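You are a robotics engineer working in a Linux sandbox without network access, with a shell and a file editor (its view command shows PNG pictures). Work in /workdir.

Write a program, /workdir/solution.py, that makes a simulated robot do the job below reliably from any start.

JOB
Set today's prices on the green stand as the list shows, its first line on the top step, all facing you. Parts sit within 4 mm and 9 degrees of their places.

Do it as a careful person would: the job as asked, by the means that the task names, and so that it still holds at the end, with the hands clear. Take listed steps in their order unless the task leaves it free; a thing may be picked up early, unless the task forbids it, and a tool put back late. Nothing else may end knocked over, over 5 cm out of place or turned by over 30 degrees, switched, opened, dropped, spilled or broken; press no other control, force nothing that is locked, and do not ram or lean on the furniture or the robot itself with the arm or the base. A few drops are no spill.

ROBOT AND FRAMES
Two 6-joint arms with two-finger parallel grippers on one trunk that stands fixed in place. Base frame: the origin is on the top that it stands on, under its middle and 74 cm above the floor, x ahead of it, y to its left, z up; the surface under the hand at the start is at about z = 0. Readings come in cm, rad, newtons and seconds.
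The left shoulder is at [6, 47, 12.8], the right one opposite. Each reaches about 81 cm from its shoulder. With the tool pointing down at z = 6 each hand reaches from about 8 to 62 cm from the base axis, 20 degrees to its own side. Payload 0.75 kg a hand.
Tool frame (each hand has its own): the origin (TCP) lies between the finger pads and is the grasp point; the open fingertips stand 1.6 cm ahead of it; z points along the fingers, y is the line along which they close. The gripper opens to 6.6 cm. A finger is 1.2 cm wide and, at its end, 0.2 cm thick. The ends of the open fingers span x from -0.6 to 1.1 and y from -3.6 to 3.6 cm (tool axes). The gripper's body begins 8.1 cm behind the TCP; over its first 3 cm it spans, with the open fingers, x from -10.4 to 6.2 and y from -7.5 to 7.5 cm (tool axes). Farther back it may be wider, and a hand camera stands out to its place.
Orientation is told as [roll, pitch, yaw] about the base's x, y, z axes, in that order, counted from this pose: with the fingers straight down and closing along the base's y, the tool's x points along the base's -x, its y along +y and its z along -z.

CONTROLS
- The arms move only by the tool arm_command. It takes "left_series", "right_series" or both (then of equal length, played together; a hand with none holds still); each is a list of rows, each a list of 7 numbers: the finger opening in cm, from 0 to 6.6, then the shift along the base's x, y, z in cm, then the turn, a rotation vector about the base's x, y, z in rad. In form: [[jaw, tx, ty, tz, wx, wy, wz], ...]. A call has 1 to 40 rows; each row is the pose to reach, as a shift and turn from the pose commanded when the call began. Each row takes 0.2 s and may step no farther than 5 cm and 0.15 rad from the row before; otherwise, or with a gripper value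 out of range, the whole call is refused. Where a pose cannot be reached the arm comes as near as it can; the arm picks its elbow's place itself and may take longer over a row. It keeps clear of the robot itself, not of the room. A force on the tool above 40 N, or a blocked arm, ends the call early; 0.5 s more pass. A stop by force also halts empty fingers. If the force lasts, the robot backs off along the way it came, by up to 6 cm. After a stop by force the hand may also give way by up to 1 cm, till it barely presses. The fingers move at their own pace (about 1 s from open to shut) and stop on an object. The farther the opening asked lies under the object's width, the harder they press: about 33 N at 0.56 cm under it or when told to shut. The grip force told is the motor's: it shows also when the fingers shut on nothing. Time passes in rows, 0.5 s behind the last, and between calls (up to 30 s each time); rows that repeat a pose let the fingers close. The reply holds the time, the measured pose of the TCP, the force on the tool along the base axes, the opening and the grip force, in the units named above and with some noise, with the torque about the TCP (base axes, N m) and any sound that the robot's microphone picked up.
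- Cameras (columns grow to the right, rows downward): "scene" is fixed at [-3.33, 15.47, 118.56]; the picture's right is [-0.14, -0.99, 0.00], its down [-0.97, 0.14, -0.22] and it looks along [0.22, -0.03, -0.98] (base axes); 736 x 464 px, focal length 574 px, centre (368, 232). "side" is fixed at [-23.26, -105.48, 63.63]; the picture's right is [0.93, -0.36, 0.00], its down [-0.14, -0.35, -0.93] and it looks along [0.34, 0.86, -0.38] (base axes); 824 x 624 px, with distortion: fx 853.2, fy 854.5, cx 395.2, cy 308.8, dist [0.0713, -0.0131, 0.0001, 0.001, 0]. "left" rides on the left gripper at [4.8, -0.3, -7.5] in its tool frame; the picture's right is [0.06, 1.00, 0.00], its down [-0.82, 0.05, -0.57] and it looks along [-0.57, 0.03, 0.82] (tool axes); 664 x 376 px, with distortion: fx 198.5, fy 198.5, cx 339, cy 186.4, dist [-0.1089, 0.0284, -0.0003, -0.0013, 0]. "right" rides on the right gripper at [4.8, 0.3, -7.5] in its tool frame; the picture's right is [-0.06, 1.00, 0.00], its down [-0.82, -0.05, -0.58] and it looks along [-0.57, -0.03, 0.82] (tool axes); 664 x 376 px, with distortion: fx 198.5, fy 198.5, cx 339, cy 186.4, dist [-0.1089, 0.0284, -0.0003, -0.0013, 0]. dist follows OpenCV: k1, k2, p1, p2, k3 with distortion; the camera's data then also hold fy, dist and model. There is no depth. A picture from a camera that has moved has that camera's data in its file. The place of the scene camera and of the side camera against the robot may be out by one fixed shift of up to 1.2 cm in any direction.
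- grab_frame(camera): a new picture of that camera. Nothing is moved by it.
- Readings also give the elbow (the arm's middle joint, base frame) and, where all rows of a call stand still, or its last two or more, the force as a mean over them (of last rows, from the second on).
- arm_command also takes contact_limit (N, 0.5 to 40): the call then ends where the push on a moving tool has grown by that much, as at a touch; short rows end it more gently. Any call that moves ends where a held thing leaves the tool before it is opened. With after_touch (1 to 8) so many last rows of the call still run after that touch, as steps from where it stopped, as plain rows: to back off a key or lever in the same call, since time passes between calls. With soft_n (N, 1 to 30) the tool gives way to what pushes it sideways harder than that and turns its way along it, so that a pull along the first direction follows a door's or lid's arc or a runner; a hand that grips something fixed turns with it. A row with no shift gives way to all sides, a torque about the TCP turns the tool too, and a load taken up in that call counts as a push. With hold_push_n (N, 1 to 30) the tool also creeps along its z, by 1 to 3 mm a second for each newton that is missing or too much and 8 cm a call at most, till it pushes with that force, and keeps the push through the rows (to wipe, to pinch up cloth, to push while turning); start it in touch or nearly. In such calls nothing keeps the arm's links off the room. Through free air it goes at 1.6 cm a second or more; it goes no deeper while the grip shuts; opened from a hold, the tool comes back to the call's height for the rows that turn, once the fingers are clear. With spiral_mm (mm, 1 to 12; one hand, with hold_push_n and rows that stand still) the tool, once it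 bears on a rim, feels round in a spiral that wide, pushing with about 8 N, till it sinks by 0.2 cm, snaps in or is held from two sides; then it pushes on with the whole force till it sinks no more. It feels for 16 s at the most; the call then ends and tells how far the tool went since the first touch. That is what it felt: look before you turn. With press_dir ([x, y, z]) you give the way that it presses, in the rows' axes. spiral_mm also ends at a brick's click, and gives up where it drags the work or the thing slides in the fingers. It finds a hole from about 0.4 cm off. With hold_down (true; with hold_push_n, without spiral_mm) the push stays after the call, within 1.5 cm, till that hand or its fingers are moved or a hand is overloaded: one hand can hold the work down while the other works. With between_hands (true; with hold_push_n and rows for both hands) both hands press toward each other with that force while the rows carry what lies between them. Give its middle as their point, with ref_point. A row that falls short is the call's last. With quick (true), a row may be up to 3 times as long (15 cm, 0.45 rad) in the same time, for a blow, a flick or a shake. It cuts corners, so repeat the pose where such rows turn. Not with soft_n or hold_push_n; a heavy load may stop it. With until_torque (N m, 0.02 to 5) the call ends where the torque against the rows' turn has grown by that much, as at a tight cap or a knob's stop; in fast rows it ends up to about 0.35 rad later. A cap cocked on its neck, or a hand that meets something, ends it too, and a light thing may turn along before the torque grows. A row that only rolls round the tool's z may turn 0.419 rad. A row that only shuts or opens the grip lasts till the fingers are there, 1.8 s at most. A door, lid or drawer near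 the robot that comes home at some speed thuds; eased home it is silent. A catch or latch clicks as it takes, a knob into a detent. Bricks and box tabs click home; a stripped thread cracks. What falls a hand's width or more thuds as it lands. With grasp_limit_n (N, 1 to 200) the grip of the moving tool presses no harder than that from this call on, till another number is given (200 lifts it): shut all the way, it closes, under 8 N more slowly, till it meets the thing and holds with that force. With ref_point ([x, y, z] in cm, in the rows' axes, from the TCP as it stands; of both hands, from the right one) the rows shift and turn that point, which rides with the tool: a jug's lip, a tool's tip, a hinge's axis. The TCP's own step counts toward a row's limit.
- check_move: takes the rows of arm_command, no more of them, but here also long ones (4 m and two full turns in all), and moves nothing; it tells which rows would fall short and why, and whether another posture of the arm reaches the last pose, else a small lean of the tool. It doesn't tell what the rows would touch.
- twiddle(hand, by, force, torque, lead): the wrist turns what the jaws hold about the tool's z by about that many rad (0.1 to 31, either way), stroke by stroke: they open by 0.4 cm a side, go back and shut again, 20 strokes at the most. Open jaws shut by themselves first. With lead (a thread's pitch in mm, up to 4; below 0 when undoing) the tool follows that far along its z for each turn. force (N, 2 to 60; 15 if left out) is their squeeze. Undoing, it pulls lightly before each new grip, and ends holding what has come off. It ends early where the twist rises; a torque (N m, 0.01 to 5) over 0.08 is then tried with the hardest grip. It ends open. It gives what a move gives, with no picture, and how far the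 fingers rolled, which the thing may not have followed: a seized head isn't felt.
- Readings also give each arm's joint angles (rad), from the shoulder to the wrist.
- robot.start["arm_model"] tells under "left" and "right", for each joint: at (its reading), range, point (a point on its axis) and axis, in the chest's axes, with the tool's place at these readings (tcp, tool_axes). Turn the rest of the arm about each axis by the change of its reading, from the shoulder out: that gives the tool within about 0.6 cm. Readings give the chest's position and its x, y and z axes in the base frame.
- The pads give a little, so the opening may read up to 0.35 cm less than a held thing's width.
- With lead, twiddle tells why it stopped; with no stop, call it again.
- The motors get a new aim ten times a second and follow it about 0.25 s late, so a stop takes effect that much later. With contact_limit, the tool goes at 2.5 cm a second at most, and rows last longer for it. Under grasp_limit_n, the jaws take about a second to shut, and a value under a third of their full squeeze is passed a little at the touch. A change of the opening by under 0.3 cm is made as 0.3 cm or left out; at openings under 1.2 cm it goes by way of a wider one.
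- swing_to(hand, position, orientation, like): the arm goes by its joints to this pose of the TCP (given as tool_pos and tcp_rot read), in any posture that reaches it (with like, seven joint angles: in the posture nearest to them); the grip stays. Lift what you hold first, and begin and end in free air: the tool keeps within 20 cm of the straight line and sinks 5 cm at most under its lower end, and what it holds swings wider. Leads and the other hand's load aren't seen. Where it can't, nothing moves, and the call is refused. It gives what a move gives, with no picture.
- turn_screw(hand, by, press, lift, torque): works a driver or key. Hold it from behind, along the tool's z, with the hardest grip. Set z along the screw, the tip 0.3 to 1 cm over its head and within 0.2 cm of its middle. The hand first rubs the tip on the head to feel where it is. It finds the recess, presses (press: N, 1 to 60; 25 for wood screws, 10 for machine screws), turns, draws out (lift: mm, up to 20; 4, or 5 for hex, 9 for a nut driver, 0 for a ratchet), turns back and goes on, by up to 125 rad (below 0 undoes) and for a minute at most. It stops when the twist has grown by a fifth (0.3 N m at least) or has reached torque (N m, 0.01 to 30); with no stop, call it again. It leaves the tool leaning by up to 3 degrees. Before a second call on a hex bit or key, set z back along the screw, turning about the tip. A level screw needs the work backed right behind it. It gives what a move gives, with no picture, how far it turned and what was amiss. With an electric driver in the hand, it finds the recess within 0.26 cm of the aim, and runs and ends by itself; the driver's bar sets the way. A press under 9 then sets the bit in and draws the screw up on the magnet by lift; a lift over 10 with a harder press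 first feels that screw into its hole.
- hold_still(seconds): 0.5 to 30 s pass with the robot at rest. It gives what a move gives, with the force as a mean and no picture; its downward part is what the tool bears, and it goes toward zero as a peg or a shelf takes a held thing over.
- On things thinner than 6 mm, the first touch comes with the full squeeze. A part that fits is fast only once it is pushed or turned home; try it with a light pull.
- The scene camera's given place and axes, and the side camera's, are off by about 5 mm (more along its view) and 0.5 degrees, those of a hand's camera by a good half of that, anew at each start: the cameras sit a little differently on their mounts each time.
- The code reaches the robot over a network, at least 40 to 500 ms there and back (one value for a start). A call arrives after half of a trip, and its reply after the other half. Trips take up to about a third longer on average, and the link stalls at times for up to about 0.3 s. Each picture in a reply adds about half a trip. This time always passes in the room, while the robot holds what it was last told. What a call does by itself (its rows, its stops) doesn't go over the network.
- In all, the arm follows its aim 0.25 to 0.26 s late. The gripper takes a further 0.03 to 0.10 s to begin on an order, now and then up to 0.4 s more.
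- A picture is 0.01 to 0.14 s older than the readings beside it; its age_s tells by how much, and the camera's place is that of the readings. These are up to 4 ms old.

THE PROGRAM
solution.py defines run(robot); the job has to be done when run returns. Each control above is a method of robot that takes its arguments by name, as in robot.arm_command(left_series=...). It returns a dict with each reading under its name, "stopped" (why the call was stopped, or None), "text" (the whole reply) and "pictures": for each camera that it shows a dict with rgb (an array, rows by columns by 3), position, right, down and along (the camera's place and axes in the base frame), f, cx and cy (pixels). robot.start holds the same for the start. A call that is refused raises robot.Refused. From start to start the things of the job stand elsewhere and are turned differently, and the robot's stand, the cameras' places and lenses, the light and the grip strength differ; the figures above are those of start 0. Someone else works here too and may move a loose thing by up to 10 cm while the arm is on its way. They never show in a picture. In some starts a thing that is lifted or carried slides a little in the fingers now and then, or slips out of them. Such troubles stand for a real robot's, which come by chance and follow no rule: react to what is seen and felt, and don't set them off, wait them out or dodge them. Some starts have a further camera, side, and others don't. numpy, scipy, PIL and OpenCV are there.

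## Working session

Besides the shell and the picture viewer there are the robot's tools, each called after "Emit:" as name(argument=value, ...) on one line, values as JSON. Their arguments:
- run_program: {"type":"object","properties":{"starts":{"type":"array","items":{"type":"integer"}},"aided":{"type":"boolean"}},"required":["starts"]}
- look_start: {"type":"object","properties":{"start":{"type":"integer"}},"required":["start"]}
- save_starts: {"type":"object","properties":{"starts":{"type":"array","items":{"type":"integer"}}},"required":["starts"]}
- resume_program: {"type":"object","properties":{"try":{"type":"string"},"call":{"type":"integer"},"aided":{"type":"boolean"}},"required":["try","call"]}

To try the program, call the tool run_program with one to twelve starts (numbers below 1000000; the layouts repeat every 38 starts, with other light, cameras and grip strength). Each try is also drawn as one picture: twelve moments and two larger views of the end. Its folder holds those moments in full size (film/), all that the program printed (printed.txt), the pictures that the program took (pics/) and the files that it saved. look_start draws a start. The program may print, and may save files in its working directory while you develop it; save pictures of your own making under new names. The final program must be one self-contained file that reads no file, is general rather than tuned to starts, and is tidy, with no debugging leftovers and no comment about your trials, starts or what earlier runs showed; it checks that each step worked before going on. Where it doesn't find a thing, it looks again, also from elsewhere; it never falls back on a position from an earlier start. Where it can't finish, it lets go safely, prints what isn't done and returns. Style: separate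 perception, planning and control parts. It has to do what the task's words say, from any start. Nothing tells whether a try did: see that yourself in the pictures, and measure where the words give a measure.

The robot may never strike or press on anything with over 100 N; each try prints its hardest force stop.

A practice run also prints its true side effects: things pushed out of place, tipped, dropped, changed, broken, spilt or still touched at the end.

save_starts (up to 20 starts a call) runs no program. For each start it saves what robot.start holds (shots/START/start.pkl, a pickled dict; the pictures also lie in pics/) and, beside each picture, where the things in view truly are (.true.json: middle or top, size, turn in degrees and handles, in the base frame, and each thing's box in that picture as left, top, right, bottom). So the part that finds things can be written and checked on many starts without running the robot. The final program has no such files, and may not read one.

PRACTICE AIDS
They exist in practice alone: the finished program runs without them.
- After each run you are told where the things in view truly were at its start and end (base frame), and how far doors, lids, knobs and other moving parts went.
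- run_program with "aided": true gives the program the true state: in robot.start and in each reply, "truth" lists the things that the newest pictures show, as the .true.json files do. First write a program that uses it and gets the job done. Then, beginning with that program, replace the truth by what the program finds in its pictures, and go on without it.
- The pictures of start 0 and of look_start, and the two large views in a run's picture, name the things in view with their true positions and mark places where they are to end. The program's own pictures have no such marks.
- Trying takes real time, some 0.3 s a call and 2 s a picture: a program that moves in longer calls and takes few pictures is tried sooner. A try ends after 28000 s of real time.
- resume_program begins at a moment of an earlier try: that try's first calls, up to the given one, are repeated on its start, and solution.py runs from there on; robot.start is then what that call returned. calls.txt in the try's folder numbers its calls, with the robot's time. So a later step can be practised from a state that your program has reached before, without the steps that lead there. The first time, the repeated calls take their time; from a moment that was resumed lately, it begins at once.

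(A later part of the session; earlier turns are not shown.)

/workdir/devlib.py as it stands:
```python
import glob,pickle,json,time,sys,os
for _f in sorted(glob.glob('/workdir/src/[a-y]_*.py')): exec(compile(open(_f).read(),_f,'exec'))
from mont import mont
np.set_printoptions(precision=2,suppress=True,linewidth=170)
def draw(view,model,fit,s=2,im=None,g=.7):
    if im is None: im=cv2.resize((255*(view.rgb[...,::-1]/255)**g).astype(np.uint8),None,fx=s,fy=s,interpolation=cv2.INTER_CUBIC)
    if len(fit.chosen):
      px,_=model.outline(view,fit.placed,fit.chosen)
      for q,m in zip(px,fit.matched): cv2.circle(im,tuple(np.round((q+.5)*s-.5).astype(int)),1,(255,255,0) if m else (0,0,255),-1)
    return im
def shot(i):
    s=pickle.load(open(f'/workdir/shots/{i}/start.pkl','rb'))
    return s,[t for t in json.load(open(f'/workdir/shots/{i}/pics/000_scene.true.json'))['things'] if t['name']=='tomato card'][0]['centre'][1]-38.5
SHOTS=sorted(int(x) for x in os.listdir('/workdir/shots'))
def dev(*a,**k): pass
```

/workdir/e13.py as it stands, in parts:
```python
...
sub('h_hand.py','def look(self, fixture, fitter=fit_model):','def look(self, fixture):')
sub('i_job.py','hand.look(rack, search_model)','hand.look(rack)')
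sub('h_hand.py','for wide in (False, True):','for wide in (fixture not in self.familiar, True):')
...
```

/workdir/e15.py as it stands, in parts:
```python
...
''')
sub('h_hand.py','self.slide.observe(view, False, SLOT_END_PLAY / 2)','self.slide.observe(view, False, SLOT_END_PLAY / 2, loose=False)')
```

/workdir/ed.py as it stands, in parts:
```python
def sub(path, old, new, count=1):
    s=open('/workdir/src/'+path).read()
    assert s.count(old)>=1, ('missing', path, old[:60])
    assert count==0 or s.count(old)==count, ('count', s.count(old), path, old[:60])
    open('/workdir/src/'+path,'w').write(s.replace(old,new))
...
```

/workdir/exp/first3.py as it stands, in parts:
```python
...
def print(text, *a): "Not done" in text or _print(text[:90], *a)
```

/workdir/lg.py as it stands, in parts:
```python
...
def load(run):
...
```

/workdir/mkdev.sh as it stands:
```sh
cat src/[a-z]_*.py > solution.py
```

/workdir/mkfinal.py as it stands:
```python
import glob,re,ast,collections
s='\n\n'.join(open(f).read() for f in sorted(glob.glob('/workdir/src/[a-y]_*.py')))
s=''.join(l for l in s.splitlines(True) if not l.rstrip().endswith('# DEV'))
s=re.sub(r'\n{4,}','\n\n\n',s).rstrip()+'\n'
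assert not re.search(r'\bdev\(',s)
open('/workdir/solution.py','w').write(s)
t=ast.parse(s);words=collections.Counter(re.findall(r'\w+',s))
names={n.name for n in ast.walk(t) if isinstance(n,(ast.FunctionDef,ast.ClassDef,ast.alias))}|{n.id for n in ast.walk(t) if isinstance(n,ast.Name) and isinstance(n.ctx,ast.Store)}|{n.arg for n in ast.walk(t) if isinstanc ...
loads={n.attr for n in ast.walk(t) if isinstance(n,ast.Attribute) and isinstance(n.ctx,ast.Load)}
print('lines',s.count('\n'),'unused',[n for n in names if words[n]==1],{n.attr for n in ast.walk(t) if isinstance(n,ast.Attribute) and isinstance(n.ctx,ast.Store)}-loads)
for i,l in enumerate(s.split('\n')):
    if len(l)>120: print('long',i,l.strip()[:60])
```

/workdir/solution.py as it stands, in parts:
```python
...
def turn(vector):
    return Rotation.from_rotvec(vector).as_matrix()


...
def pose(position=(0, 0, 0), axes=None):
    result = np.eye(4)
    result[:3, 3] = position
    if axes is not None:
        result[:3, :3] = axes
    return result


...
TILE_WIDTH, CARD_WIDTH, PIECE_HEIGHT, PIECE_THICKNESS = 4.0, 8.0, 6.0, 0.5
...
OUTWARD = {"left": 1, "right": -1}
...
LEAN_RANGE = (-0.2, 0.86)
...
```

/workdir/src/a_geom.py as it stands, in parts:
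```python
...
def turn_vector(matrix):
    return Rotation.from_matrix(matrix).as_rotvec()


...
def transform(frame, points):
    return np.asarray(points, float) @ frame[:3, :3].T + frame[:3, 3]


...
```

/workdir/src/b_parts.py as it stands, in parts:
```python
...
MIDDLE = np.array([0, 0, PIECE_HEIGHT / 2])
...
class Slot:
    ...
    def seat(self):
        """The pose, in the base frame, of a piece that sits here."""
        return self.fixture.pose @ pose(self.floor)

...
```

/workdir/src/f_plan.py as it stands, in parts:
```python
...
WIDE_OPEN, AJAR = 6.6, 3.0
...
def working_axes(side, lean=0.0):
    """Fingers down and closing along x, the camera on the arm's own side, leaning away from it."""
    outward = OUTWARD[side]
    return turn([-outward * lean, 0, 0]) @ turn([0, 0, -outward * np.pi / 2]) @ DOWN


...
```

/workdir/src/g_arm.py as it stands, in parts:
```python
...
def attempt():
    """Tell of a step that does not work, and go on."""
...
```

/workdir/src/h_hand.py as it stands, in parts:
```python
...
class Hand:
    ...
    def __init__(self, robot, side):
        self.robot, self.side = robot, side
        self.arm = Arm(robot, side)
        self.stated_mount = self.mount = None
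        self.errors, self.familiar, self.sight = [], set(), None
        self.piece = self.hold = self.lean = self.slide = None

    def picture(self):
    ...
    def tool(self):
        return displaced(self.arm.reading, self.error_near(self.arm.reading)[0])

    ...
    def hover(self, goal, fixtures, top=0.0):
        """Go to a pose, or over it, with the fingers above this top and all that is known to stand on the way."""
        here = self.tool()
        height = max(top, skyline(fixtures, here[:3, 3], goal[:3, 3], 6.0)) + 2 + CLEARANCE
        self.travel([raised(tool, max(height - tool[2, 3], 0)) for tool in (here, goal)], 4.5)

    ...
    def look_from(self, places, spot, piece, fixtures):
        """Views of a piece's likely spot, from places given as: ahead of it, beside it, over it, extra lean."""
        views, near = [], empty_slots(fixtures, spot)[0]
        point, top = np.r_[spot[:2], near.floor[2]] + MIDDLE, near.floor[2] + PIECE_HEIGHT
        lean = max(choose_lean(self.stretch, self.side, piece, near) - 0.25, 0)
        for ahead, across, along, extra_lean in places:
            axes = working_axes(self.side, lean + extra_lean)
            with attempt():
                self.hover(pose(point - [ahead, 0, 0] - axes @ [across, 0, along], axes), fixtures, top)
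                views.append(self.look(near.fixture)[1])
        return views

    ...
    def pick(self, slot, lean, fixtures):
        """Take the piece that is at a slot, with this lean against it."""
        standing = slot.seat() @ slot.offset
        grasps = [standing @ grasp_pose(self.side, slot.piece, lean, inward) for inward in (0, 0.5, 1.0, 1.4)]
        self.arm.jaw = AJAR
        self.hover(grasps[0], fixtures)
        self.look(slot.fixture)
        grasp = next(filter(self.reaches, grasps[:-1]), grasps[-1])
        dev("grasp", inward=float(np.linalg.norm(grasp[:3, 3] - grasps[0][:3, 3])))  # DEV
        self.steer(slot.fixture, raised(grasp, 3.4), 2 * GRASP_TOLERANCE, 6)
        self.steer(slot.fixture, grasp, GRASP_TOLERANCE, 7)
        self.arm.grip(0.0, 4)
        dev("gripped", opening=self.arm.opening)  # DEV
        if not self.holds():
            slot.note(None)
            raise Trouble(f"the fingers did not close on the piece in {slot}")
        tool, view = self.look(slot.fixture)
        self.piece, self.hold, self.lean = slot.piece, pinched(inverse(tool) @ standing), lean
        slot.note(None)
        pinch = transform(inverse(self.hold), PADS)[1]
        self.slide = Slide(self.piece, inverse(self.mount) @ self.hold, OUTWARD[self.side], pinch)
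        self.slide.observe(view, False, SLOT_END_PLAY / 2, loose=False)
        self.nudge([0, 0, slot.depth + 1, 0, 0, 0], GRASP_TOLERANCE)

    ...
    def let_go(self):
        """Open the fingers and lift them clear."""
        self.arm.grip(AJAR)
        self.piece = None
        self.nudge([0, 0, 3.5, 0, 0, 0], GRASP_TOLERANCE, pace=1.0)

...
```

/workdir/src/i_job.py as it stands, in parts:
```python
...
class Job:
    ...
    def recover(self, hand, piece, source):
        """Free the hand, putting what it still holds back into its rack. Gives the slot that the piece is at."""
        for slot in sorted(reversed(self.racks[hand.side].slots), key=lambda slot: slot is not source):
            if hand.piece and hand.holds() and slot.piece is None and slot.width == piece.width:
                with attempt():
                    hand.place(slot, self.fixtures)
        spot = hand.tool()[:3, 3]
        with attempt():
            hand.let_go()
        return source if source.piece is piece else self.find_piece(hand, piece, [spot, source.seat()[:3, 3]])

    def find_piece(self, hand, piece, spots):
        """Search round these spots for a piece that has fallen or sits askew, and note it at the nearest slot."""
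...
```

```bash
cd /workdir && cat lg.py && python - <<'E'
from lg import *
import glob,os
for r in sorted(glob.glob('runs/0[12]*')):
    if not os.path.exists(r+'/log.pkl'): continue
    n=os.path.basename(r)
    if int(n[:3])<20: continue
    try: L=load(n)
    except Exception as e: print(n,e); continue
    for i,(k,d) in enumerate(L):
        if k=='found': print(n,i,'%.2f'%d['score'],np.round(d['centre'],1),np.round(d['turn']),d['views'],d['near'])
E
```

```text
"""usage: lg.py RUN [from to kinds]  -> prints log;  lg.py RUN pic i j k -> v/a.png overlays for log entries"""
from devlib import *
def load(run):
    d=glob.glob(f'/workdir/runs/*{run}')[0];L=pickle.load(open(d+'/log.pkl','rb'))
    files=[f for f in sorted(glob.glob(d+'/pics/*.png'),key=lambda f:int(os.path.basename(f).split('_')[0])) if not os.path.basename(f).startswith('000')]
    n=0;cur=None
    for k,e in L:
        if k=='grab_frame':
            cur=dict(e['reply']['pictures'][e['args']['camera']]);cur['file']=files[n] if n<len(files) else None;n+=1
        e['pic']=cur
    return L
def getview(e):
    p=dict(e['pic']);p['rgb']=cv2.imread(p['file'])[...,::-1];return View(p)
def getmodel(e,sp=.4):
    m=e['model'];return Model(list(zip(m['low'],m['high'],m['top'],m['side'],m['trust'])),sp)
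def getfit(e): f=e['fit'];return Fit(f['placed'],f['chosen'],f['matched'])
def f6(v): return '[%5.2f %5.2f %5.2f |%5.1f %5.1f %5.1f]'%(*v[:3],*np.degrees(v[3:]))
def mi(v): return ' '.join('%d'%round(x*1000) for x in v)
def line(k,e):
    if k=='look': return f"{e['side'][0]} {e['name'][:7]} n{e['fit']['count']} {e['fit']['share']:.2f} jump{f6(e['jump'])} sp{e['span']}"
    if k=='held': return f"c{e['corners']} foot{int(e['foot'])} step{np.round(e['step']*[1,1,57.3],2)}" 
    if k=='steer': return f6(e['error'])
    if k=='nudge': return f"w {mi(e['wanted'])} | m {mi(e['moved'])} | s {mi(e['slack'])} | p {mi(e['play'])}"
    if k=='arm_command': return e['reply']['stopped'] or ([l for l in e['reply']['text'].split('\n') if 'sound' in l or 'heard' in l] or None)
    if k in('grab_frame','start'): return None
    return ' '.join(f'{a}={np.round(b,2) if isinstance(b,(float,np.ndarray)) else b}' for a,b in e.items() if a!='pic' and np.ndim(b)<2 and not isinstance(b,dict))
if __name__=='__main__':
    L=load(sys.argv[1]);a=sys.argv[2:]
    if a and a[0] in('pic','zoom','raw'):
        ims=[]
        for i in map(int,a[1:]):
            k,e=L[i];v=getview(e);s=2 if a[0]=='pic' else 4
            im=draw(v,getmodel(e,.2 if k=='held' else .4),getfit(e),s) if 'fit' in e and a[0]!='raw' else draw(v,None,Fit(None),s)
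            ims.append(im[:480,340:1000] if s==2 else im[0:1080,1140:1560])
        cv2.imwrite('/workdir/v/a.png',mont(ims,min(3,len(ims)),660,480) if s==2 else mont(ims,len(ims),280,720))
    else:
        for i,(k,e) in list(enumerate(L))[int(a[0]) if a else 0:int(a[1]) if len(a)>1 else None]:
            if len(a)>2 and k not in a[2:]: continue
            t=line(k,e)
            if t: print(i,k,t)
020_start2 515 0.68 [ 15.7 -27.7   3.7] [55. -9.  5.] 4 right rack
020_start2 528 0.71 [ 15.6 -27.9   3.7] [51. -9.  4.] 4 right rack
020_start2 541 1.07 [ 15.9 -24.6   3.3] [108.  -0.  -1.] 4 right rack
020_start2 648 1.04 [ 16.  -22.2   3.2] [71.  1. -0.] 4 right rack
020_start2 1686 1.01 [ 31.6 -19.5   6.8] [108.  -0.  -1.] 4 right rack
020_start2 1972 0.46 [ 15.8 -24.7   3.8] [66. -5. -0.] 4 right rack
020_start2 1985 0.58 [ 15.9 -23.5   3.6] [55. -3. -1.] 4 right rack
020_start2 1998 0.49 [ 15.8 -23.9   3.9] [64. -5.  6.] 4 right rack
020_start2 2082 0.99 [ 26.4 -16.4   5.5] [76.  1.  0.] 4 right rack
020_start2 2367 1.00 [21.4 32.3  4.3] [-75.   1.   0.] 4 left rack
020_start31 1060 0.99 [16.6 24.4  3.2] [-108.   -1.    2.] 4 left rack
020_start31 1169 1.03 [16.5 24.4  3.3] [-108.    0.    0.] 4 left rack
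020_start31 2017 0.99 [21.8 21.2  4.2] [-74.   1.   0.] 4 left rack
020_start31 2428 1.03 [ 32.3 -31.2   6.8] [107.  -0.  -1.] 4 right rack
020_start31 2912 1.04 [ 16.7 -28.2   3.1] [75.  1.  1.] 4 right rack
020_start31 3208 1.04 [ 27.1 -28.1   5.5] [76.  2.  1.] 4 right rack
021_start11 421 0.98 [ 15.9 -29.8   3.3] [107.   1.  -1.] 4 right rack
021_start11 550 0.93 [ 15.8 -27.6   3.2] [72.  1.  1.] 4 right rack
021_start11 651 0.88 [ 15.9 -26.4   3.3] [1. 0. 2.] 4 right rack
021_start11 755 0.66 [21.1 -8.6  6.2] [-44.  -4.  -2.] 4 green stand
021_start11 768 0.59 [ 15.9 -33.8   3.8] [42. -3.  2.] 4 right rack
021_start11 781 0.69 [16.3 -9.9  3.4] [-2. -0. -1.] 4 right rack
021_start11 1291 1.00 [15.4 27.2  3.1] [-76.  -5.  -6.] 4 left rack
021_start11 1398 0.93 [15.6 26.8  3.9] [-18.   1.  -0.] 4 left rack
021_start11 1496 0.91 [26.6 -4.8  8. ] [-1.  0. -2.] 3 green stand
021_start11 1606 0.99 [ 31.5 -25.1   6.7] [106.   1.  -0.] 4 right rack
021_start11 1712 0.95 [ 31.5 -22.5   6.8] [71.  1.  1.] 4 right rack
021_start11 1805 0.90 [ 31.5 -21.1   6.9] [1. 0. 0.] 4 right rack
021_start11 1911 0.66 [ 26.5 -10.1   8.7] [-34.   4.   1.] 4 green stand
021_start11 1924 0.59 [ 30.8 -28.    7.4] [ 40. -15.  -1.] 4 right rack
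021_start11 1937 0.71 [ 26.6 -10.4   8.8] [-55.   4.   2.] 4 green stand
021_start11 2046 0.95 [20.8 27.   4.3] [-75.   1.   1.] 4 left rack
021_start11 2139 0.93 [20.7 26.7  5.1] [-18.   2.   0.] 4 left rack
021_start11 2258 0.77 [26.6  0.1  8.2] [36.  1.  1.] 3 green stand
021_start11 2316 1.02 [32.   0.7 10.1] [-0. -4.  1.] 3 green stand
021_start11 2415 0.96 [ 15.8 -24.9   3.2] [107.   1.   1.] 4 right rack
021_start11 2506 0.94 [ 15.8 -22.6   3.2] [71.  1. -0.] 4 right rack
021_start11 2610 0.87 [ 15.9 -21.3   3.3] [1. 1. 2.] 4 right rack
021_start11 2716 0.69 [32.  -2.7 10.6] [-43.  -3.  -1.] 4 green stand
021_start11 2729 0.62 [ 15.9 -28.7   3.5] [51. -1.  3.] 4 right rack
021_start11 2742 0.66 [26.5 -8.6  8.9] [-22.  -2.  -2.] 4 green stand
021_start11 2941 0.96 [ 26.2 -21.7   5.5] [77.  1. -0.] 4 right rack
021_start11 3040 0.87 [ 26.3 -21.2   5.8] [1. 0. 1.] 4 right rack
021_start11 3133 0.82 [ 31.7 -10.1  10.1] [0. 1. 2.] 4 green stand
021_start2 425 1.04 [ 16.  -24.6   3.2] [107.  -0.  -1.] 4 right rack
021_start2 524 1.06 [ 16.  -22.2   3.3] [70.  1. -0.] 4 right rack
021_start2 623 0.91 [ 16.  -21.    3.3] [1. 1. 1.] 4 right rack
021_start2 722 0.92 [16.5 -4.9  3.6] [ 0.  0. -0.] 4 green stand
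021_start2 1411 0.98 [16.2 31.8  3.3] [-0.  0. -1.] 4 left rack
021_start2 1517 0.92 [26.9  0.3  7.9] [-0. -0. -0.] 4 green stand
021_start2 1618 0.97 [ 31.5 -16.3   6.7] [75. -1.  1.] 4 right rack
021_start2 1716 1.00 [ 31.5 -16.1   7.4] [18.  0. -0.] 4 right rack
021_start2 1815 0.92 [26.9 -5.   7.9] [ 0. -0. -0.] 4 green stand
021_start2 1902 1.02 [ 16.  -19.9   3.1] [106.  -0.  -1.] 4 right rack
021_start2 2002 1.01 [ 16.  -17.2   3.2] [72.  1.  0.] 4 right rack
021_start2 2101 0.92 [ 16.  -15.9   3.3] [0. 0. 0.] 4 right rack
021_start2 2199 0.91 [32.3  0.3  9.9] [ 2. -2. -2.] 3 green stand
021_start2 2285 1.03 [ 26.4 -19.4   5.6] [108.   0.  -1.] 4 right rack
021_start2 2376 1.01 [ 26.4 -17.1   5.6] [71.  0. -1.] 4 right rack
021_start2 2468 0.94 [ 26.4 -15.8   5.8] [1. 0. 1.] 4 right rack
021_start2 2560 0.71 [31.9 -3.  11.2] [-40.   3.  -1.] 4 green stand
021_start2 2573 0.52 [ 25.8 -23.4   6.5] [ 42. -12.  -4.] 4 right rack
021_start2 2586 0.54 [ 26.2 -17.2   5.9] [53. -6. -6.] 4 right rack
021_start2 2681 1.04 [21.4 35.2  4.5] [-108.   -0.   -0.] 4 left rack
021_start2 2787 1.06 [21.5 33.1  4.5] [-69.   1.   0.] 4 left rack
021_start2 2900 0.92 [21.3 31.7  4.6] [-1. -4. -0.] 4 left rack
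021_start2 2990 0.67 [32.3  3.8 10.4] [48. -2.  2.] 4 green stand
021_start2 3003 0.47 [21.5 27.7  5. ] [139.   0.   3.] 4 left rack
021_start2 3016 0.58 [31.  16.1 10.5] [ 43. -19.   1.] 4 left rack
021_start23 374 1.06 [ 16.5 -20.2   3.3] [108.  -0.   0.] 4 right rack
021_start23 484 1.00 [ 16.4 -17.6   3.2] [73.  0. -0.] 4 right rack
021_start23 583 0.96 [ 16.4 -16.9   3.8] [18.  0.  1.] 4 right rack
021_start23 682 0.65 [16.7  4.8  4.3] [-26.  -1.  -0.] 4 green stand
021_start23 695 0.48 [ 16.5 -24.1   4.1] [121. -26.   7.] 4 right rack
021_start23 708 0.81 [16.8 -0.4  3.7] [-113.    0.    2.] 4 green stand
021_start23 817 1.00 [16.7 -0.7  3.4] [65. -0. -0.] 4 green stand
021_start23 924 0.97 [16.8 -0.9  4. ] [14.  1. -0.] 4 green stand
021_start23 1029 0.94 [16.8 -0.2  3.5] [-0.  0.  1.] 4 green stand
021_start23 1317 1.07 [ 26.8 -15.2   5.7] [108.   1.  -0.] 4 right rack
021_start23 1424 1.04 [ 26.8 -12.8   5.7] [69.  0.  0.] 4 right rack
021_start23 1523 0.96 [ 26.8 -11.5   5.7] [-0.  0.  1.] 4 right rack
021_start23 1657 0.89 [21.9 -0.3  5.8] [ 1. -0. -0.] 4 green stand
021_start23 2088 1.04 [ 32.  -15.    6.9] [108.   0.   1.] 4 right rack
021_start23 2188 1.04 [ 32.  -12.8   6.8] [70.  1.  1.] 4 right rack
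021_start23 2288 0.96 [ 32.  -11.4   7. ] [ 1. -1.  1.] 4 right rack
021_start23 2387 0.63 [27.1  4.5  7.5] [-108.   -0.   -2.] 4 green stand
021_start23 2400 0.50 [ 31.5 -19.1   7.1] [ 60. -12.   1.] 4 right rack
021_start23 2413 0.70 [27.1 -1.2  8.6] [-149.   -2.    1.] 4 green stand
021_start23 2523 0.99 [26.4 36.9  5.7] [0. 0. 0.] 4 left rack
021_start23 2629 0.88 [27.1  5.1  8. ] [-0.  1.  1.] 4 green stand
021_start23 2722 1.05 [ 16.4 -15.4   3.2] [107.   0.  -1.] 4 right rack
021_start23 2826 0.99 [ 16.4 -12.4   3.1] [74.  1.  0.] 4 right rack
021_start23 2924 1.00 [ 16.4 -11.9   3.8] [17.  0.  1.] 4 right rack
021_start23 3035 0.87 [32.4  5.1  9.9] [-2.  0.  0.] 4 green stand
021_start23 3209 0.98 [21.1 40.3  4.5] [-111.   -0.    0.] 4 left rack
021_start31 836 0.95 [ 32.3 -28.5   6.8] [-107.   -0.    0.] 4 right rack
021_start31 935 0.91 [ 32.3 -28.6   6.9] [-107.   -1.    2.] 4 right rack
021_start31 1034 0.92 [ 32.2 -28.8   6.8] [-110.   -0.   -0.] 4 right rack
021_start31 1138 0.95 [ 32.3 -28.8   6.8] [-111.   -1.    1.] 4 right rack
021_start31 1237 0.90 [ 32.3 -28.7   6.8] [-109.   -1.    2.] 4 right rack
021_start31 1343 0.90 [ 32.3 -28.6   6.8] [-108.   -2.    2.] 4 right rack
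021_start31 1442 0.91 [ 32.2 -28.9   6.9] [-108.   -0.    0.] 4 right rack
021_start31 1581 0.99 [16.5 21.2  3.1] [-75.   0.  -1.] 4 left rack
021_start31 1673 0.92 [16.5 20.9  3.8] [-17.   0.   0.] 4 left rack
021_start31 1778 0.81 [ 27.5 -11.    7.8] [2. 1. 1.] 4 green stand
021_start31 1871 0.98 [21.7 24.3  4.5] [-107.   -1.    0.] 4 left rack
021_start31 1968 1.00 [21.8 21.3  4.3] [-75.   2.  -1.] 4 left rack
021_start31 2066 0.89 [21.7 20.8  4.5] [-1. -0.  1.] 4 left rack
021_start31 2234 0.95 [27.4 -5.2  8. ] [-1. -0. -1.] 3 green stand
021_start31 2557 0.96 [ 16.7 -32.6   3.4] [0. 0. 0.] 4 right rack
021_start31 2663 0.90 [ 27.5 -16.2   7.9] [-0. -0.  0.] 4 green stand
021_start31 2919 1.04 [ 16.7 -31.1   3.2] [108.  -0.  -0.] 4 right rack
021_start31 3030 1.05 [ 16.7 -28.8   3.2] [71.  0.  1.] 4 right rack
021_start31 3137 0.99 [ 16.6 -27.6   3.2] [ 1. -0.  1.] 4 right rack
021_start31 3302 0.68 [32.6 -8.3 11.2] [-44.   1.   0.] 4 green stand
021_start31 3315 0.49 [ 16.5 -35.4   4.1] [51.  1. -3.] 4 right rack
021_start31 3328 0.69 [22.3 -7.6  6.1] [-71.   1.   2.] 4 green stand
021_start31 3422 1.04 [ 27.1 -28.3   5.6] [74.  1.  0.] 4 right rack
021_start31 3514 0.92 [ 27.1 -27.5   5.8] [ 1. -0.  0.] 4 right rack
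021_start31 3613 0.88 [ 32.7 -16.2   9.9] [-1.  0. -0.] 4 green stand
022_start26 419 0.93 [ 16.4 -27.1   3.5] [ 1. -4.  0.] 4 right rack
022_start26 523 0.83 [ 17.  -10.4   3.4] [ 1. -0. -1.] 4 green stand
022_start26 1019 0.86 [16.4 25.3  3.2] [71.  2.  0.] 4 left rack
022_start26 1139 0.90 [16.4 26.7  3.4] [-1.  0. -1.] 4 left rack
022_start26 1237 0.90 [27.3 -5.1  8. ] [-1.  1. -0.] 3 green stand
022_start26 1514 0.96 [ 32.1 -21.9   6.9] [-0. -1. -0.] 4 right rack
022_start26 1613 0.85 [ 27.4 -10.6   8. ] [1. 0. 1.] 4 green stand
022_start26 1701 0.82 [21.5 25.2  4.5] [71.  1. -0.] 4 left rack
022_start26 1814 0.90 [21.5 26.7  4.7] [-2.  1. -2.] 4 left rack
022_start26 1912 0.92 [32.7  0.4 10. ] [ 0.  6. -0.] 3 green stand
022_start26 2012 0.85 [ 16.5 -23.3   3.2] [69.  2. -1.] 4 right rack
022_start26 2116 0.92 [ 16.5 -22.3   3.8] [17.  1.  0.] 4 right rack
022_start26 2208 0.86 [32.6 -5.3 10.1] [ 0. -0. -1.] 4 green stand
022_start26 2403 0.84 [ 27.  -23.3   5.6] [71. -0. -0.] 4 right rack
022_start26 2495 0.88 [ 26.9 -21.8   5.8] [-0.  2.  1.] 4 right rack
022_start26 2594 0.69 [ 32.4 -10.5  10. ] [2. 3. 3.] 4 green stand
022_start26 2607 0.41 [ 26.9 -20.4   6. ] [-46.  -4.  -0.] 4 right rack
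022_start26 2620 0.51 [32.4 -7.4 10.8] [-64.  -2.  -2.] 4 right rack
022_start29 388 0.84 [ 16.6 -16.9   3.3] [69.  1. -0.] 4 right rack
022_start29 485 0.90 [ 16.6 -15.9   3.7] [17.  1. -0.] 4 right rack
022_start29 598 0.84 [17.   0.8  3.6] [0. 1. 0.] 4 green stand
022_start29 960 0.88 [ 26.9 -10.5   5.8] [0. 0. 1.] 4 right rack
022_start29 1059 0.80 [22.1  0.8  5.9] [-1. -3.  0.] 4 green stand
022_start29 1200 0.84 [22.2  0.8  5.6] [1. 1. 1.] 4 green stand
022_start29 1870 0.87 [ 32.2 -10.5   7. ] [0. 2. 1.] 4 right rack
022_start29 1968 0.85 [27.5  0.8  7.9] [ 2. -0. -0.] 4 green stand
022_start29 2092 0.89 [ 16.5 -10.7   3.3] [ 1. -0. -0.] 4 right rack
022_start29 2201 0.70 [32.8  6.1 10. ] [ 2. -2. -2.] 4 green stand
022_start29 2214 0.46 [16.6 -9.2  3.9] [-47.  -2.  -3.] 4 right rack
022_start29 2227 0.52 [27.2  8.5  8.6] [-62.  -1.  -1.] 4 right rack
022_start29 2431 0.81 [21.6 36.6  4.4] [71.  0. -1.] 4 left rack
022_start29 2537 0.86 [21.6 37.9  4.5] [-1.  1. -0.] 4 left rack
022_start29 2643 0.83 [32.6 11.7 10. ] [-2.  0. -1.] 4 green stand
022_start3 489 0.87 [ 14.8 -24.6   3.3] [71.  0.  0.] 4 right rack
022_start3 611 0.90 [ 14.8 -23.3   3.3] [0. 0. 1.] 4 right rack
022_start3 816 0.87 [15.2 -7.   3.6] [1. 1. 1.] 4 green stand
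022_start3 1447 0.85 [14.8 28.5  3.2] [70.  1. -1.] 4 left rack
022_start3 1663 0.85 [25.3 29.8  5.7] [-0.  0. -1.] 4 left rack
022_start3 1768 0.83 [25.6 -1.7  8. ] [-1.  0. -1.] 4 green stand
022_start3 1954 0.65 [19.4 31.9  4.9] [-46. -13.  -3.] 4 left rack
022_start3 1967 0.65 [19.6 31.   4.9] [-35. -10.   3.] 4 left rack
022_start3 1980 0.63 [19.5 31.9  4.8] [-49. -12.  -1.] 4 left rack
022_start3 2081 0.87 [ 25.2 -19.6   5.6] [69.  1.  0.] 4 right rack
022_start3 2173 0.87 [ 25.2 -18.3   5.8] [ 1.  0. -0.] 4 right rack
022_start3 2277 0.81 [30.9 -7.  10. ] [ 1. -2. -1.] 4 green stand
022_start31 842 0.89 [ 32.3 -31.1   6.8] [-69.  -1.  -0.] 4 right rack
022_start31 941 0.91 [ 32.2 -32.6   7. ] [1. 0. 0.] 4 right rack
022_start31 1040 0.89 [ 22.3 -11.    5.7] [0. 0. 1.] 4 green stand
022_start31 1134 0.89 [16.5 19.4  3.2] [71.  1.  1.] 4 left rack
022_start31 1247 0.87 [16.5 20.6  3.3] [-1. -0. -1.] 4 left rack
022_start31 1353 0.83 [ 27.5 -11.    7.8] [ 3.  1. -0.] 4 green stand
022_start31 1446 0.85 [21.7 19.3  4.4] [71.  1.  0.] 4 left rack
022_start31 1559 0.89 [21.7 20.9  4.6] [-0. -1. -1.] 4 left rack
022_start31 1664 0.88 [27.5 -5.4  7.9] [ 0.  0. -1.] 4 green stand
022_start31 1761 0.90 [ 16.7 -32.5   3.3] [-1.  1.  1.] 4 right rack
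022_start31 1867 0.90 [ 27.4 -16.2   7.9] [ 0. -0.  0.] 4 green stand
022_start31 2123 0.92 [ 16.7 -27.5   3.3] [1. 1. 0.] 4 right rack
022_start31 2236 0.85 [ 32.7 -11.   10. ] [ 1. -1.  1.] 4 green stand
022_start31 2380 0.91 [ 27.  -27.6   5.8] [0. 1. 0.] 4 right rack
022_start31 2472 0.83 [ 32.6 -16.3  10.2] [ 2. -0.  0.] 4 green stand
023_start26 447 0.86 [ 16.6 -27.9   3.1] [72.  1.  1.] 4 right rack
023_start26 560 0.89 [ 16.6 -27.1   3.8] [19.  0.  0.] 4 right rack
023_start26 659 0.84 [ 16.9 -10.6   3.5] [-0.  0.  0.] 4 green stand
023_start26 1225 0.78 [16.3 22.7  3.2] [107.  -0.  -1.] 4 left rack
023_start26 1318 0.87 [16.4 25.2  3.3] [69.  1. -0.] 4 left rack
023_start26 1423 0.86 [16.3 26.7  3.3] [-1.  0. -0.] 4 left rack
023_start26 1527 0.82 [27.3 -5.1  8. ] [-0.  0. -1.] 4 green stand
023_start26 1711 0.85 [ 32.2 -22.5   6.6] [76. -1.  0.] 4 right rack
023_start26 1809 0.94 [ 32.2 -22.2   7.4] [18. -1. -1.] 4 right rack
023_start26 1908 0.80 [ 27.2 -10.5   8. ] [-2. -0. -0.] 4 green stand
023_start26 1996 0.77 [21.5 22.9  4.5] [109.   1.  -0.] 4 left rack
023_start26 2100 0.81 [21.5 25.3  4.5] [73.  0.  0.] 4 left rack
023_start26 2199 0.85 [21.6 26.5  4.6] [-1.  1. -1.] 4 left rack
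023_start26 2304 0.86 [32.6  0.4  9.9] [1. 1. 0.] 4 green stand
023_start26 2392 0.93 [ 16.5 -25.8   3.3] [108.   0.   3.] 4 right rack
023_start26 2495 0.87 [ 16.5 -23.3   3.2] [70.  0. -0.] 4 right rack
023_start26 2599 0.89 [ 16.5 -22.3   3.8] [17.  1.  0.] 4 right rack
023_start26 2684 0.86 [32.6 -5.2 10. ] [ 1. -1. -0.] 4 green stand
023_start26 2859 0.86 [ 27.  -22.4   5.4] [75. -2. -0.] 4 right rack
023_start26 2980 0.89 [ 27.  -22.2   6.2] [18. -1. -0.] 4 right rack
023_start26 3100 0.81 [ 32.8 -10.3  10. ] [ 1. -2. -0.] 4 green stand
023_start29 331 0.89 [ 16.7 -19.3   3.3] [106.  -1.  -2.] 4 right rack
023_start29 435 0.90 [ 16.6 -16.8   3.1] [69.  1.  0.] 4 right rack
023_start29 539 0.88 [ 16.6 -15.7   3.3] [ 0. -0.  1.] 4 right rack
023_start29 651 0.80 [17.   0.8  3.6] [-0.  1.  1.] 4 green stand
023_start29 914 0.91 [ 26.9 -14.6   5.6] [106.   1.   1.] 4 right rack
023_start29 1021 0.89 [ 26.9 -11.9   5.6] [69.  1. -0.] 4 right rack
023_start29 1134 0.93 [ 26.9 -10.8   6.2] [17.  1. -1.] 4 right rack
023_start29 1233 0.84 [22.2  0.7  5.8] [1. 0. 1.] 4 green stand
023_start29 1763 0.89 [ 32.2 -14.2   6.8] [106.  -0.  -1.] 4 right rack
023_start29 1849 0.86 [ 32.2 -11.7   6.7] [69. -2. -1.] 4 right rack
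023_start29 1949 0.96 [ 32.2 -10.6   7.4] [17.  1. -0.] 4 right rack
023_start29 2048 0.80 [27.4  0.9  8. ] [ 0. -0.  2.] 4 green stand
023_start29 2172 0.86 [16.5 33.4  3. ] [102.  -1.  -1.] 4 left rack
023_start29 2285 0.87 [16.5 36.6  3.2] [69.  0. -1.] 4 left rack
023_start29 2427 0.79 [27.4 37.6  6.4] [-2.  0.  1.] 4 left rack
023_start29 2561 0.85 [27.4  6.   7.9] [-0.  1. -0.] 4 green stand
023_start29 2655 0.92 [ 16.6 -14.3   3.2] [107.  -0.  -1.] 4 right rack
023_start29 2774 0.81 [ 16.6 -11.5   3.1] [72.  1.  0.] 4 right rack
023_start29 2907 0.87 [ 16.6 -10.8   3.8] [17.  1. -0.] 4 right rack
023_start29 3017 0.82 [32.7  6.1 10. ] [ 3. -1. -2.] 4 green stand
023_start29 3199 0.87 [21.6 34.1  4.5] [106.   0.  -1.] 4 left rack
023_start29 3298 0.83 [21.6 36.6  4.5] [70.  0. -1.] 4 left rack
023_start29 3418 0.88 [21.6 38.   4.6] [-1. -0. -1.] 4 left rack
023_start29 3510 0.84 [32.6 11.7 10. ] [-3.  0. -1.] 4 green stand
023_start3 411 0.98 [ 14.8 -26.9   3.3] [107.  -1.   0.] 4 right rack
023_start3 522 0.86 [ 14.8 -24.1   3.1] [73. -3. -1.] 4 right rack
023_start3 624 0.90 [ 14.8 -23.2   3.3] [-0.  0.  1.] 4 right rack
023_start3 730 0.86 [15.2 -6.9  3.6] [-0.  0.  1.] 4 green stand
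023_start3 1331 0.77 [14.8 26.1  3.2] [106.  -0.   2.] 4 left rack
023_start3 1429 0.83 [14.8 28.4  3.3] [69.  0. -1.] 4 left rack
023_start3 1589 0.82 [25.2 29.9  5.8] [-2.  1. -2.] 4 left rack
023_start3 1695 0.80 [25.7 -1.9  7.8] [-1. -1.  1.] 4 green stand
023_start3 1789 0.94 [ 30.4 -22.7   6.6] [106.   1.  -0.] 4 right rack
023_start3 1889 0.89 [ 30.7 -19.4   6.7] [72.  6. -6.] 4 right rack
023_start3 1988 0.92 [ 30.4 -18.2   7. ] [1. 1. 0.] 4 right rack
023_start3 2094 0.88 [25.5 -7.   8. ] [ 0.  0. -0.] 4 green stand
023_start3 2167 0.92 [ 14.7 -21.9   3.2] [107.  -0.  -2.] 4 right rack
023_start3 2264 0.92 [ 14.8 -21.7   3.3] [109.  -1.   0.] 4 right rack
023_start3 2361 0.90 [ 14.8 -19.4   3.2] [70.  1.  0.] 4 right rack
023_start3 2498 0.93 [ 14.8 -18.5   3.8] [17.  0. -0.] 4 right rack
023_start3 2616 0.85 [30.9 -1.8 10. ] [-2.  1. -1.] 4 green stand
023_start3 2725 0.69 [20.1 25.9  4.4] [109.  -0.   0.] 4 left rack
023_start3 2834 0.79 [20.  28.2  4.5] [70.  1. -1.] 4 left rack
023_start3 2938 0.86 [20.1 29.8  4.6] [ 0.  1. -0.] 4 left rack
023_start3 3037 0.81 [30.8  3.9 10.1] [-0. -0. -1.] 4 green stand
023_start3 3125 0.95 [ 25.2 -21.9   5.7] [107.  -0.   0.] 4 right rack
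023_start3 3232 0.91 [ 25.1 -19.6   5.6] [70.  1. -1.] 4 right rack
023_start3 3332 0.89 [ 25.2 -18.2   5.8] [ 1. -1. -0.] 4 right rack
023_start3 3431 0.83 [30.9 -7.  10. ] [ 2. -3. -0.] 4 green stand
023_start31 672 0.76 [22.6  2.7  5.8] [-4.  3. -1.] 4 green stand
023_start31 778 0.73 [22.3  2.7  5.9] [-2. -1. -0.] 4 green stand
023_start31 884 0.69 [22.3  2.6  5.8] [-2. -1. -1.] 4 green stand
023_start31 1027 0.91 [ 16.7 -32.4   3.4] [-0.  0.  0.] 4 right rack
023_start31 1126 0.92 [22.3 -5.3  5.7] [0. 0. 1.] 4 green stand
023_start31 1326 0.84 [16.6 16.7  3.1] [107.   0.   0.] 4 left rack
023_start31 1426 0.85 [16.6 19.3  3.1] [71. -0.  1.] 4 left rack
023_start31 1532 0.90 [16.5 20.8  3.4] [-2. -0.  0.] 4 left rack
023_start31 1649 0.88 [ 27.5 -10.9   7.9] [ 0.  1. -0.] 4 green stand
023_start31 1748 0.85 [21.7 16.8  4.4] [109.   1.   0.] 4 left rack
023_start31 1852 0.85 [21.7 19.3  4.4] [70.  1. -0.] 4 left rack
023_start31 1979 0.89 [21.7 20.8  4.6] [-1.  0.  0.] 4 left rack
023_start31 2106 0.85 [27.5 -5.3  8. ] [-1.  0. -0.] 4 green stand
023_start31 2322 0.96 [ 32.2 -31.    6.8] [109.   0.   1.] 4 right rack
023_start31 2436 0.93 [ 32.1 -28.2   6.7] [75. -5.  5.] 4 right rack
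023_start31 2529 0.98 [ 32.2 -27.8   7.4] [17.  1. -2.] 4 right rack
023_start31 2628 0.88 [ 27.4 -16.2   7.9] [ 0. -0.  1.] 4 green stand
023_start31 2889 0.97 [ 16.7 -31.7   3.2] [106.   0.   1.] 4 right rack
023_start31 2990 0.95 [ 16.7 -28.9   3.3] [70.  0.  0.] 4 right rack
023_start31 3091 0.93 [ 16.7 -27.6   3.4] [-0.  0.  1.] 4 right rack
023_start31 3190 0.83 [ 32.7 -10.9  10. ] [ 1. -1.  1.] 4 green stand
023_start31 3283 0.99 [ 27.1 -31.4   5.6] [107.   0.   0.] 4 right rack
023_start31 3376 0.93 [ 27.  -28.8   5.6] [69. -1.  1.] 4 right rack
023_start31 3468 0.92 [ 27.1 -27.7   6.2] [17. -1.  1.] 4 right rack
023_start31 3567 0.83 [ 32.6 -16.2  10.1] [0. 0. 0.] 4 green stand
024_start11 485 0.80 [ 16.4 -10.2   3.6] [0. 5. 2.] 4 green stand
024_start150 995 0.71 [27.4 10.4  8.3] [50.  1. -1.] 4 green stand
024_start150 1429 0.99 [ 32.4 -16.2   7.4] [-18.   1.  -0.] 4 right rack
024_start150 1549 0.77 [27.7 10.5  7.7] [-2.  7.  1.] 4 green stand
024_start202 623 0.83 [22.6 -0.7  5.8] [1. 3. 1.] 4 green stand
024_start23 1512 0.78 [32.3 -0.1  9.9] [-2. -6. -1.] 4 green stand
024_start29 1587 0.83 [32.8  0.9 10. ] [ 0.  5. -1.] 4 green stand
024_start36 1195 0.82 [26.   4.3  7.8] [-0. -2. -0.] 4 green stand
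024_start36 1393 0.79 [31.3 -0.9 10. ] [ 0. -2.  0.] 4 green stand
027_start381 941 0.62 [25.   7.8  8.1] [-9.  0.  1.] 4 green stand
027_start381 954 0.50 [ 19.2 -17.4   4.7] [59.  1.  1.] 4 right rack
027_start381 967 0.43 [24.6 -3.6  8.1] [-51.  -5.  -2.] 4 green stand
027_start391 1444 0.78 [ 33.1 -12.5  10. ] [ 1. -4. -0.] 4 green stand
027_start409 250 0.78 [18.3  8.2  3.5] [ 1. -3.  1.] 4 green stand
027_start409 601 0.88 [23.7 -2.6  5.7] [-1. -5. -1.] 4 green stand
027_start409 699 0.86 [24.1  8.3  5.7] [-0.  1. -3.] 4 green stand
027_start415 614 0.87 [21.8 -2.4  5.7] [-0.  5.  0.] 4 green stand
```

```bash
cd /workdir && sh mkdev.sh && python t62.py 027_start381 941 | sort -r | head -5; python - <<'E'
from lg import *
L=load('027_start381')
for i in range(900,942):
    k,e=L[i]
    if k=='look': print(i,np.round(e['tool'][:3,3],1),np.round(np.degrees(turn_vector(e['tool'][:3,:3]@working_axes('right').T))))
print(L[941][1]['spot'])
E
```

```text
['slot 2 of step 3 of the green stand', 'slot 3 of step 3 of the green stand', 'slot 4 of step 3 of the green stand'] [18.57  5.41 17.97]
0.72 0.0 [24.98  7.76  8.05] [171.21   1.13  -0.58]
0.72 0.0 [24.98  7.76  8.05] [-8.79  0.39  0.76]
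0.67 0.0 [24.94  7.59  8.41] [160.57   0.47  -0.92]
0.67 0.0 [24.94  7.59  8.41] [-19.43   0.65   0.33]
906 [25.1  6.3 11.7] [39. -0. -0.]
913 [25.   6.5 10.9] [40. -0. -1.]
922 [18.6  5.4 18. ] [19. -0.  0.]
931 [18.6  2.5 17.6] [18.  1. -0.]
934 [10.7  3.  15.7] [18.  1.  0.]
937 [13.4 -0.3 14.6] [33.  1. -0.]
940 [22.4  3.2 19.1] [20.  0.  0.]
[18.57  5.41 17.97]
```

View /workdir/v/a.png

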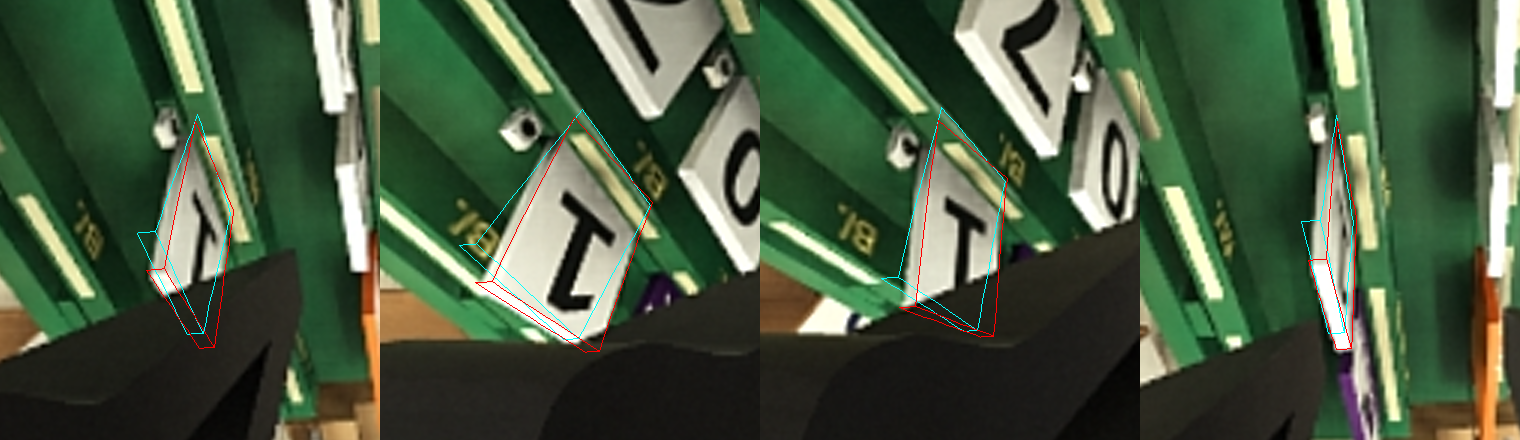

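```bash
cd /workdir && cat ed.py && python - <<'E'
from ed import sub
sub('h_hand.py',"""        self.piece = self.hold = self.lean = self.slide = None
""","""        self.piece = self.hold = self.lean = self.slide = self.parted_at = None
""")
sub('h_hand.py',"""        self.arm.jaw = AJAR
        self.hover(grasps[0], fixtures)
""","""        self.arm.jaw, self.parted_at = AJAR, transform(standing, MIDDLE)
        self.hover(grasps[0], fixtures)
""")
sub('h_hand.py',"""        \"\"\"Open the fingers and lift them clear.\"\"\"
""","""        \"\"\"Open the fingers and lift them clear, noting where the piece was last held.\"\"\"
        if self.piece:
            self.parted_at = transform(self.tool() @ self.hold, MIDDLE)
""")
sub('i_job.py',"""        spot = hand.tool()[:3, 3]
        with attempt():
            hand.let_go()
        return source if source.piece is piece else self.find_piece(hand, piece, [spot, source.seat()[:3, 3]])
""","""        with attempt():
            hand.let_go()
        return source if source.piece is piece else self.find_piece(hand, piece, [hand.parted_at, source.seat()[:3, 3]])
""")
E
python mkfinal.py; ls exp; cat t44.py
```

```text
def sub(path, old, new, count=1):
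    s=open('/workdir/src/'+path).read()
    assert s.count(old)>=1, ('missing', path, old[:60])
    assert count==0 or s.count(old)==count, ('count', s.count(old), path, old[:60])
    open('/workdir/src/'+path,'w').write(s.replace(old,new))
def between(path, first, last, new):
    s=open('/workdir/src/'+path).read();a=s.index(first);b=len(s) if last is None else s.index(last,a)
    open('/workdir/src/'+path,'w').write(s[:a]+new+s[b:])
lines 1680 unused ['numpy', 'run', '__str__'] set()
allviews.py
d_stray_general.py
drop.py
first3.py
inject.py
offset.py
topple.py
from lg import *
for r in sys.argv[1:]:
    L=load(r);print('==',r);last=None;out='';n=0
    for i,(k,e) in enumerate(L):
        if k=='move':
            if e['dst']!=last:
                if n>1 or "[" in out: print(out)
                out=f"{e['side'][0]}{e['src']}->{e['dst']}:";n=0
            last=e['dst'];n+=1;out+=f" | L{e['lean']:.0f}"
        if k=='trouble' and 'TOPP' not in e['text']: out+=f" !{i}:"+e['text'][-12:]
        if k=='found': out+=f" [{i} {e['score']:.2f} v{e['views']} {e['near'][0]} r{e['turn'][0]:.0f}]"
    if n>1 or "[" in out: print(out)
```

```bash
cd /workdir && cat exp/topple.py; cat > exp/askew.py <<'E'

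# experiment: the first set-down of some pieces is left cocked
_seen = set()
_sdp = set_down_pose
def set_down_pose(side, piece, slot, lean):
    key = (slot.fixture.name, slot.row, slot.column)
    if slot.fixture.name == "green stand" and key not in _seen and slot.column in (1, 3) and piece.width == TILE_WIDTH:
        _seen.add(key)
        roll = (0.22 if (slot.row + slot.column // 2) % 2 else -0.22)
        # keep the hand's lean inside its range
        if not LEAN_RANGE[0] < lean - OUTWARD[side] * roll < LEAN_RANGE[1]: roll = -roll
        dev("askew", roll=roll)
        return slot.seat() @ pose([0, slot.depth * np.sin(roll), piece.width / 2 * abs(np.sin(roll))], turn([roll, 0, 0]))
    return _sdp(side, piece, slot, lean)
E
sh mkdev.sh && cat exp/askew.py >> solution.py && python -c "import solution"
```

```text
_move = Job.move
def _toppling(job, side, source, target):
    rack = job.racks[side]; row = [s for s in rack.slots if s.row == source.row]
    ways = [w for w in (1, -1) if source.width == 4 and (source.column + w < 0 or row[source.column + w].piece is None)]
    ways = [w for w in ways[::-1] if source.column + w >= 0]
    if not ways: return _move(job, side, source, target)
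    real = Hand.place
    def fake(hand, slot, fixtures, excess=0.0):
        Hand.place = real
        globals()["TIPPING_ROLL"] = 9
        try: real(hand, source, fixtures, -ways[0] * 0.72)
        finally: globals()["TIPPING_ROLL"] = 0.56
        raise Trouble("TOPPLED")
    Hand.place = fake
    realpick = Hand.pick
    def pick(hand, slot, lean, fixtures):
        Hand.pick = realpick
        realpick(hand, slot, -0.15 if ways[0] > 0 else 0.6, fixtures)
    Hand.pick = pick
    print("TOPPLE", side, source.row, source.column, ways[0])
    _move(job, side, source, target)
Job.move = _toppling
_print = print
def print(text, *a): "TOPPLED" in text or _print(text[:90], *a)
```

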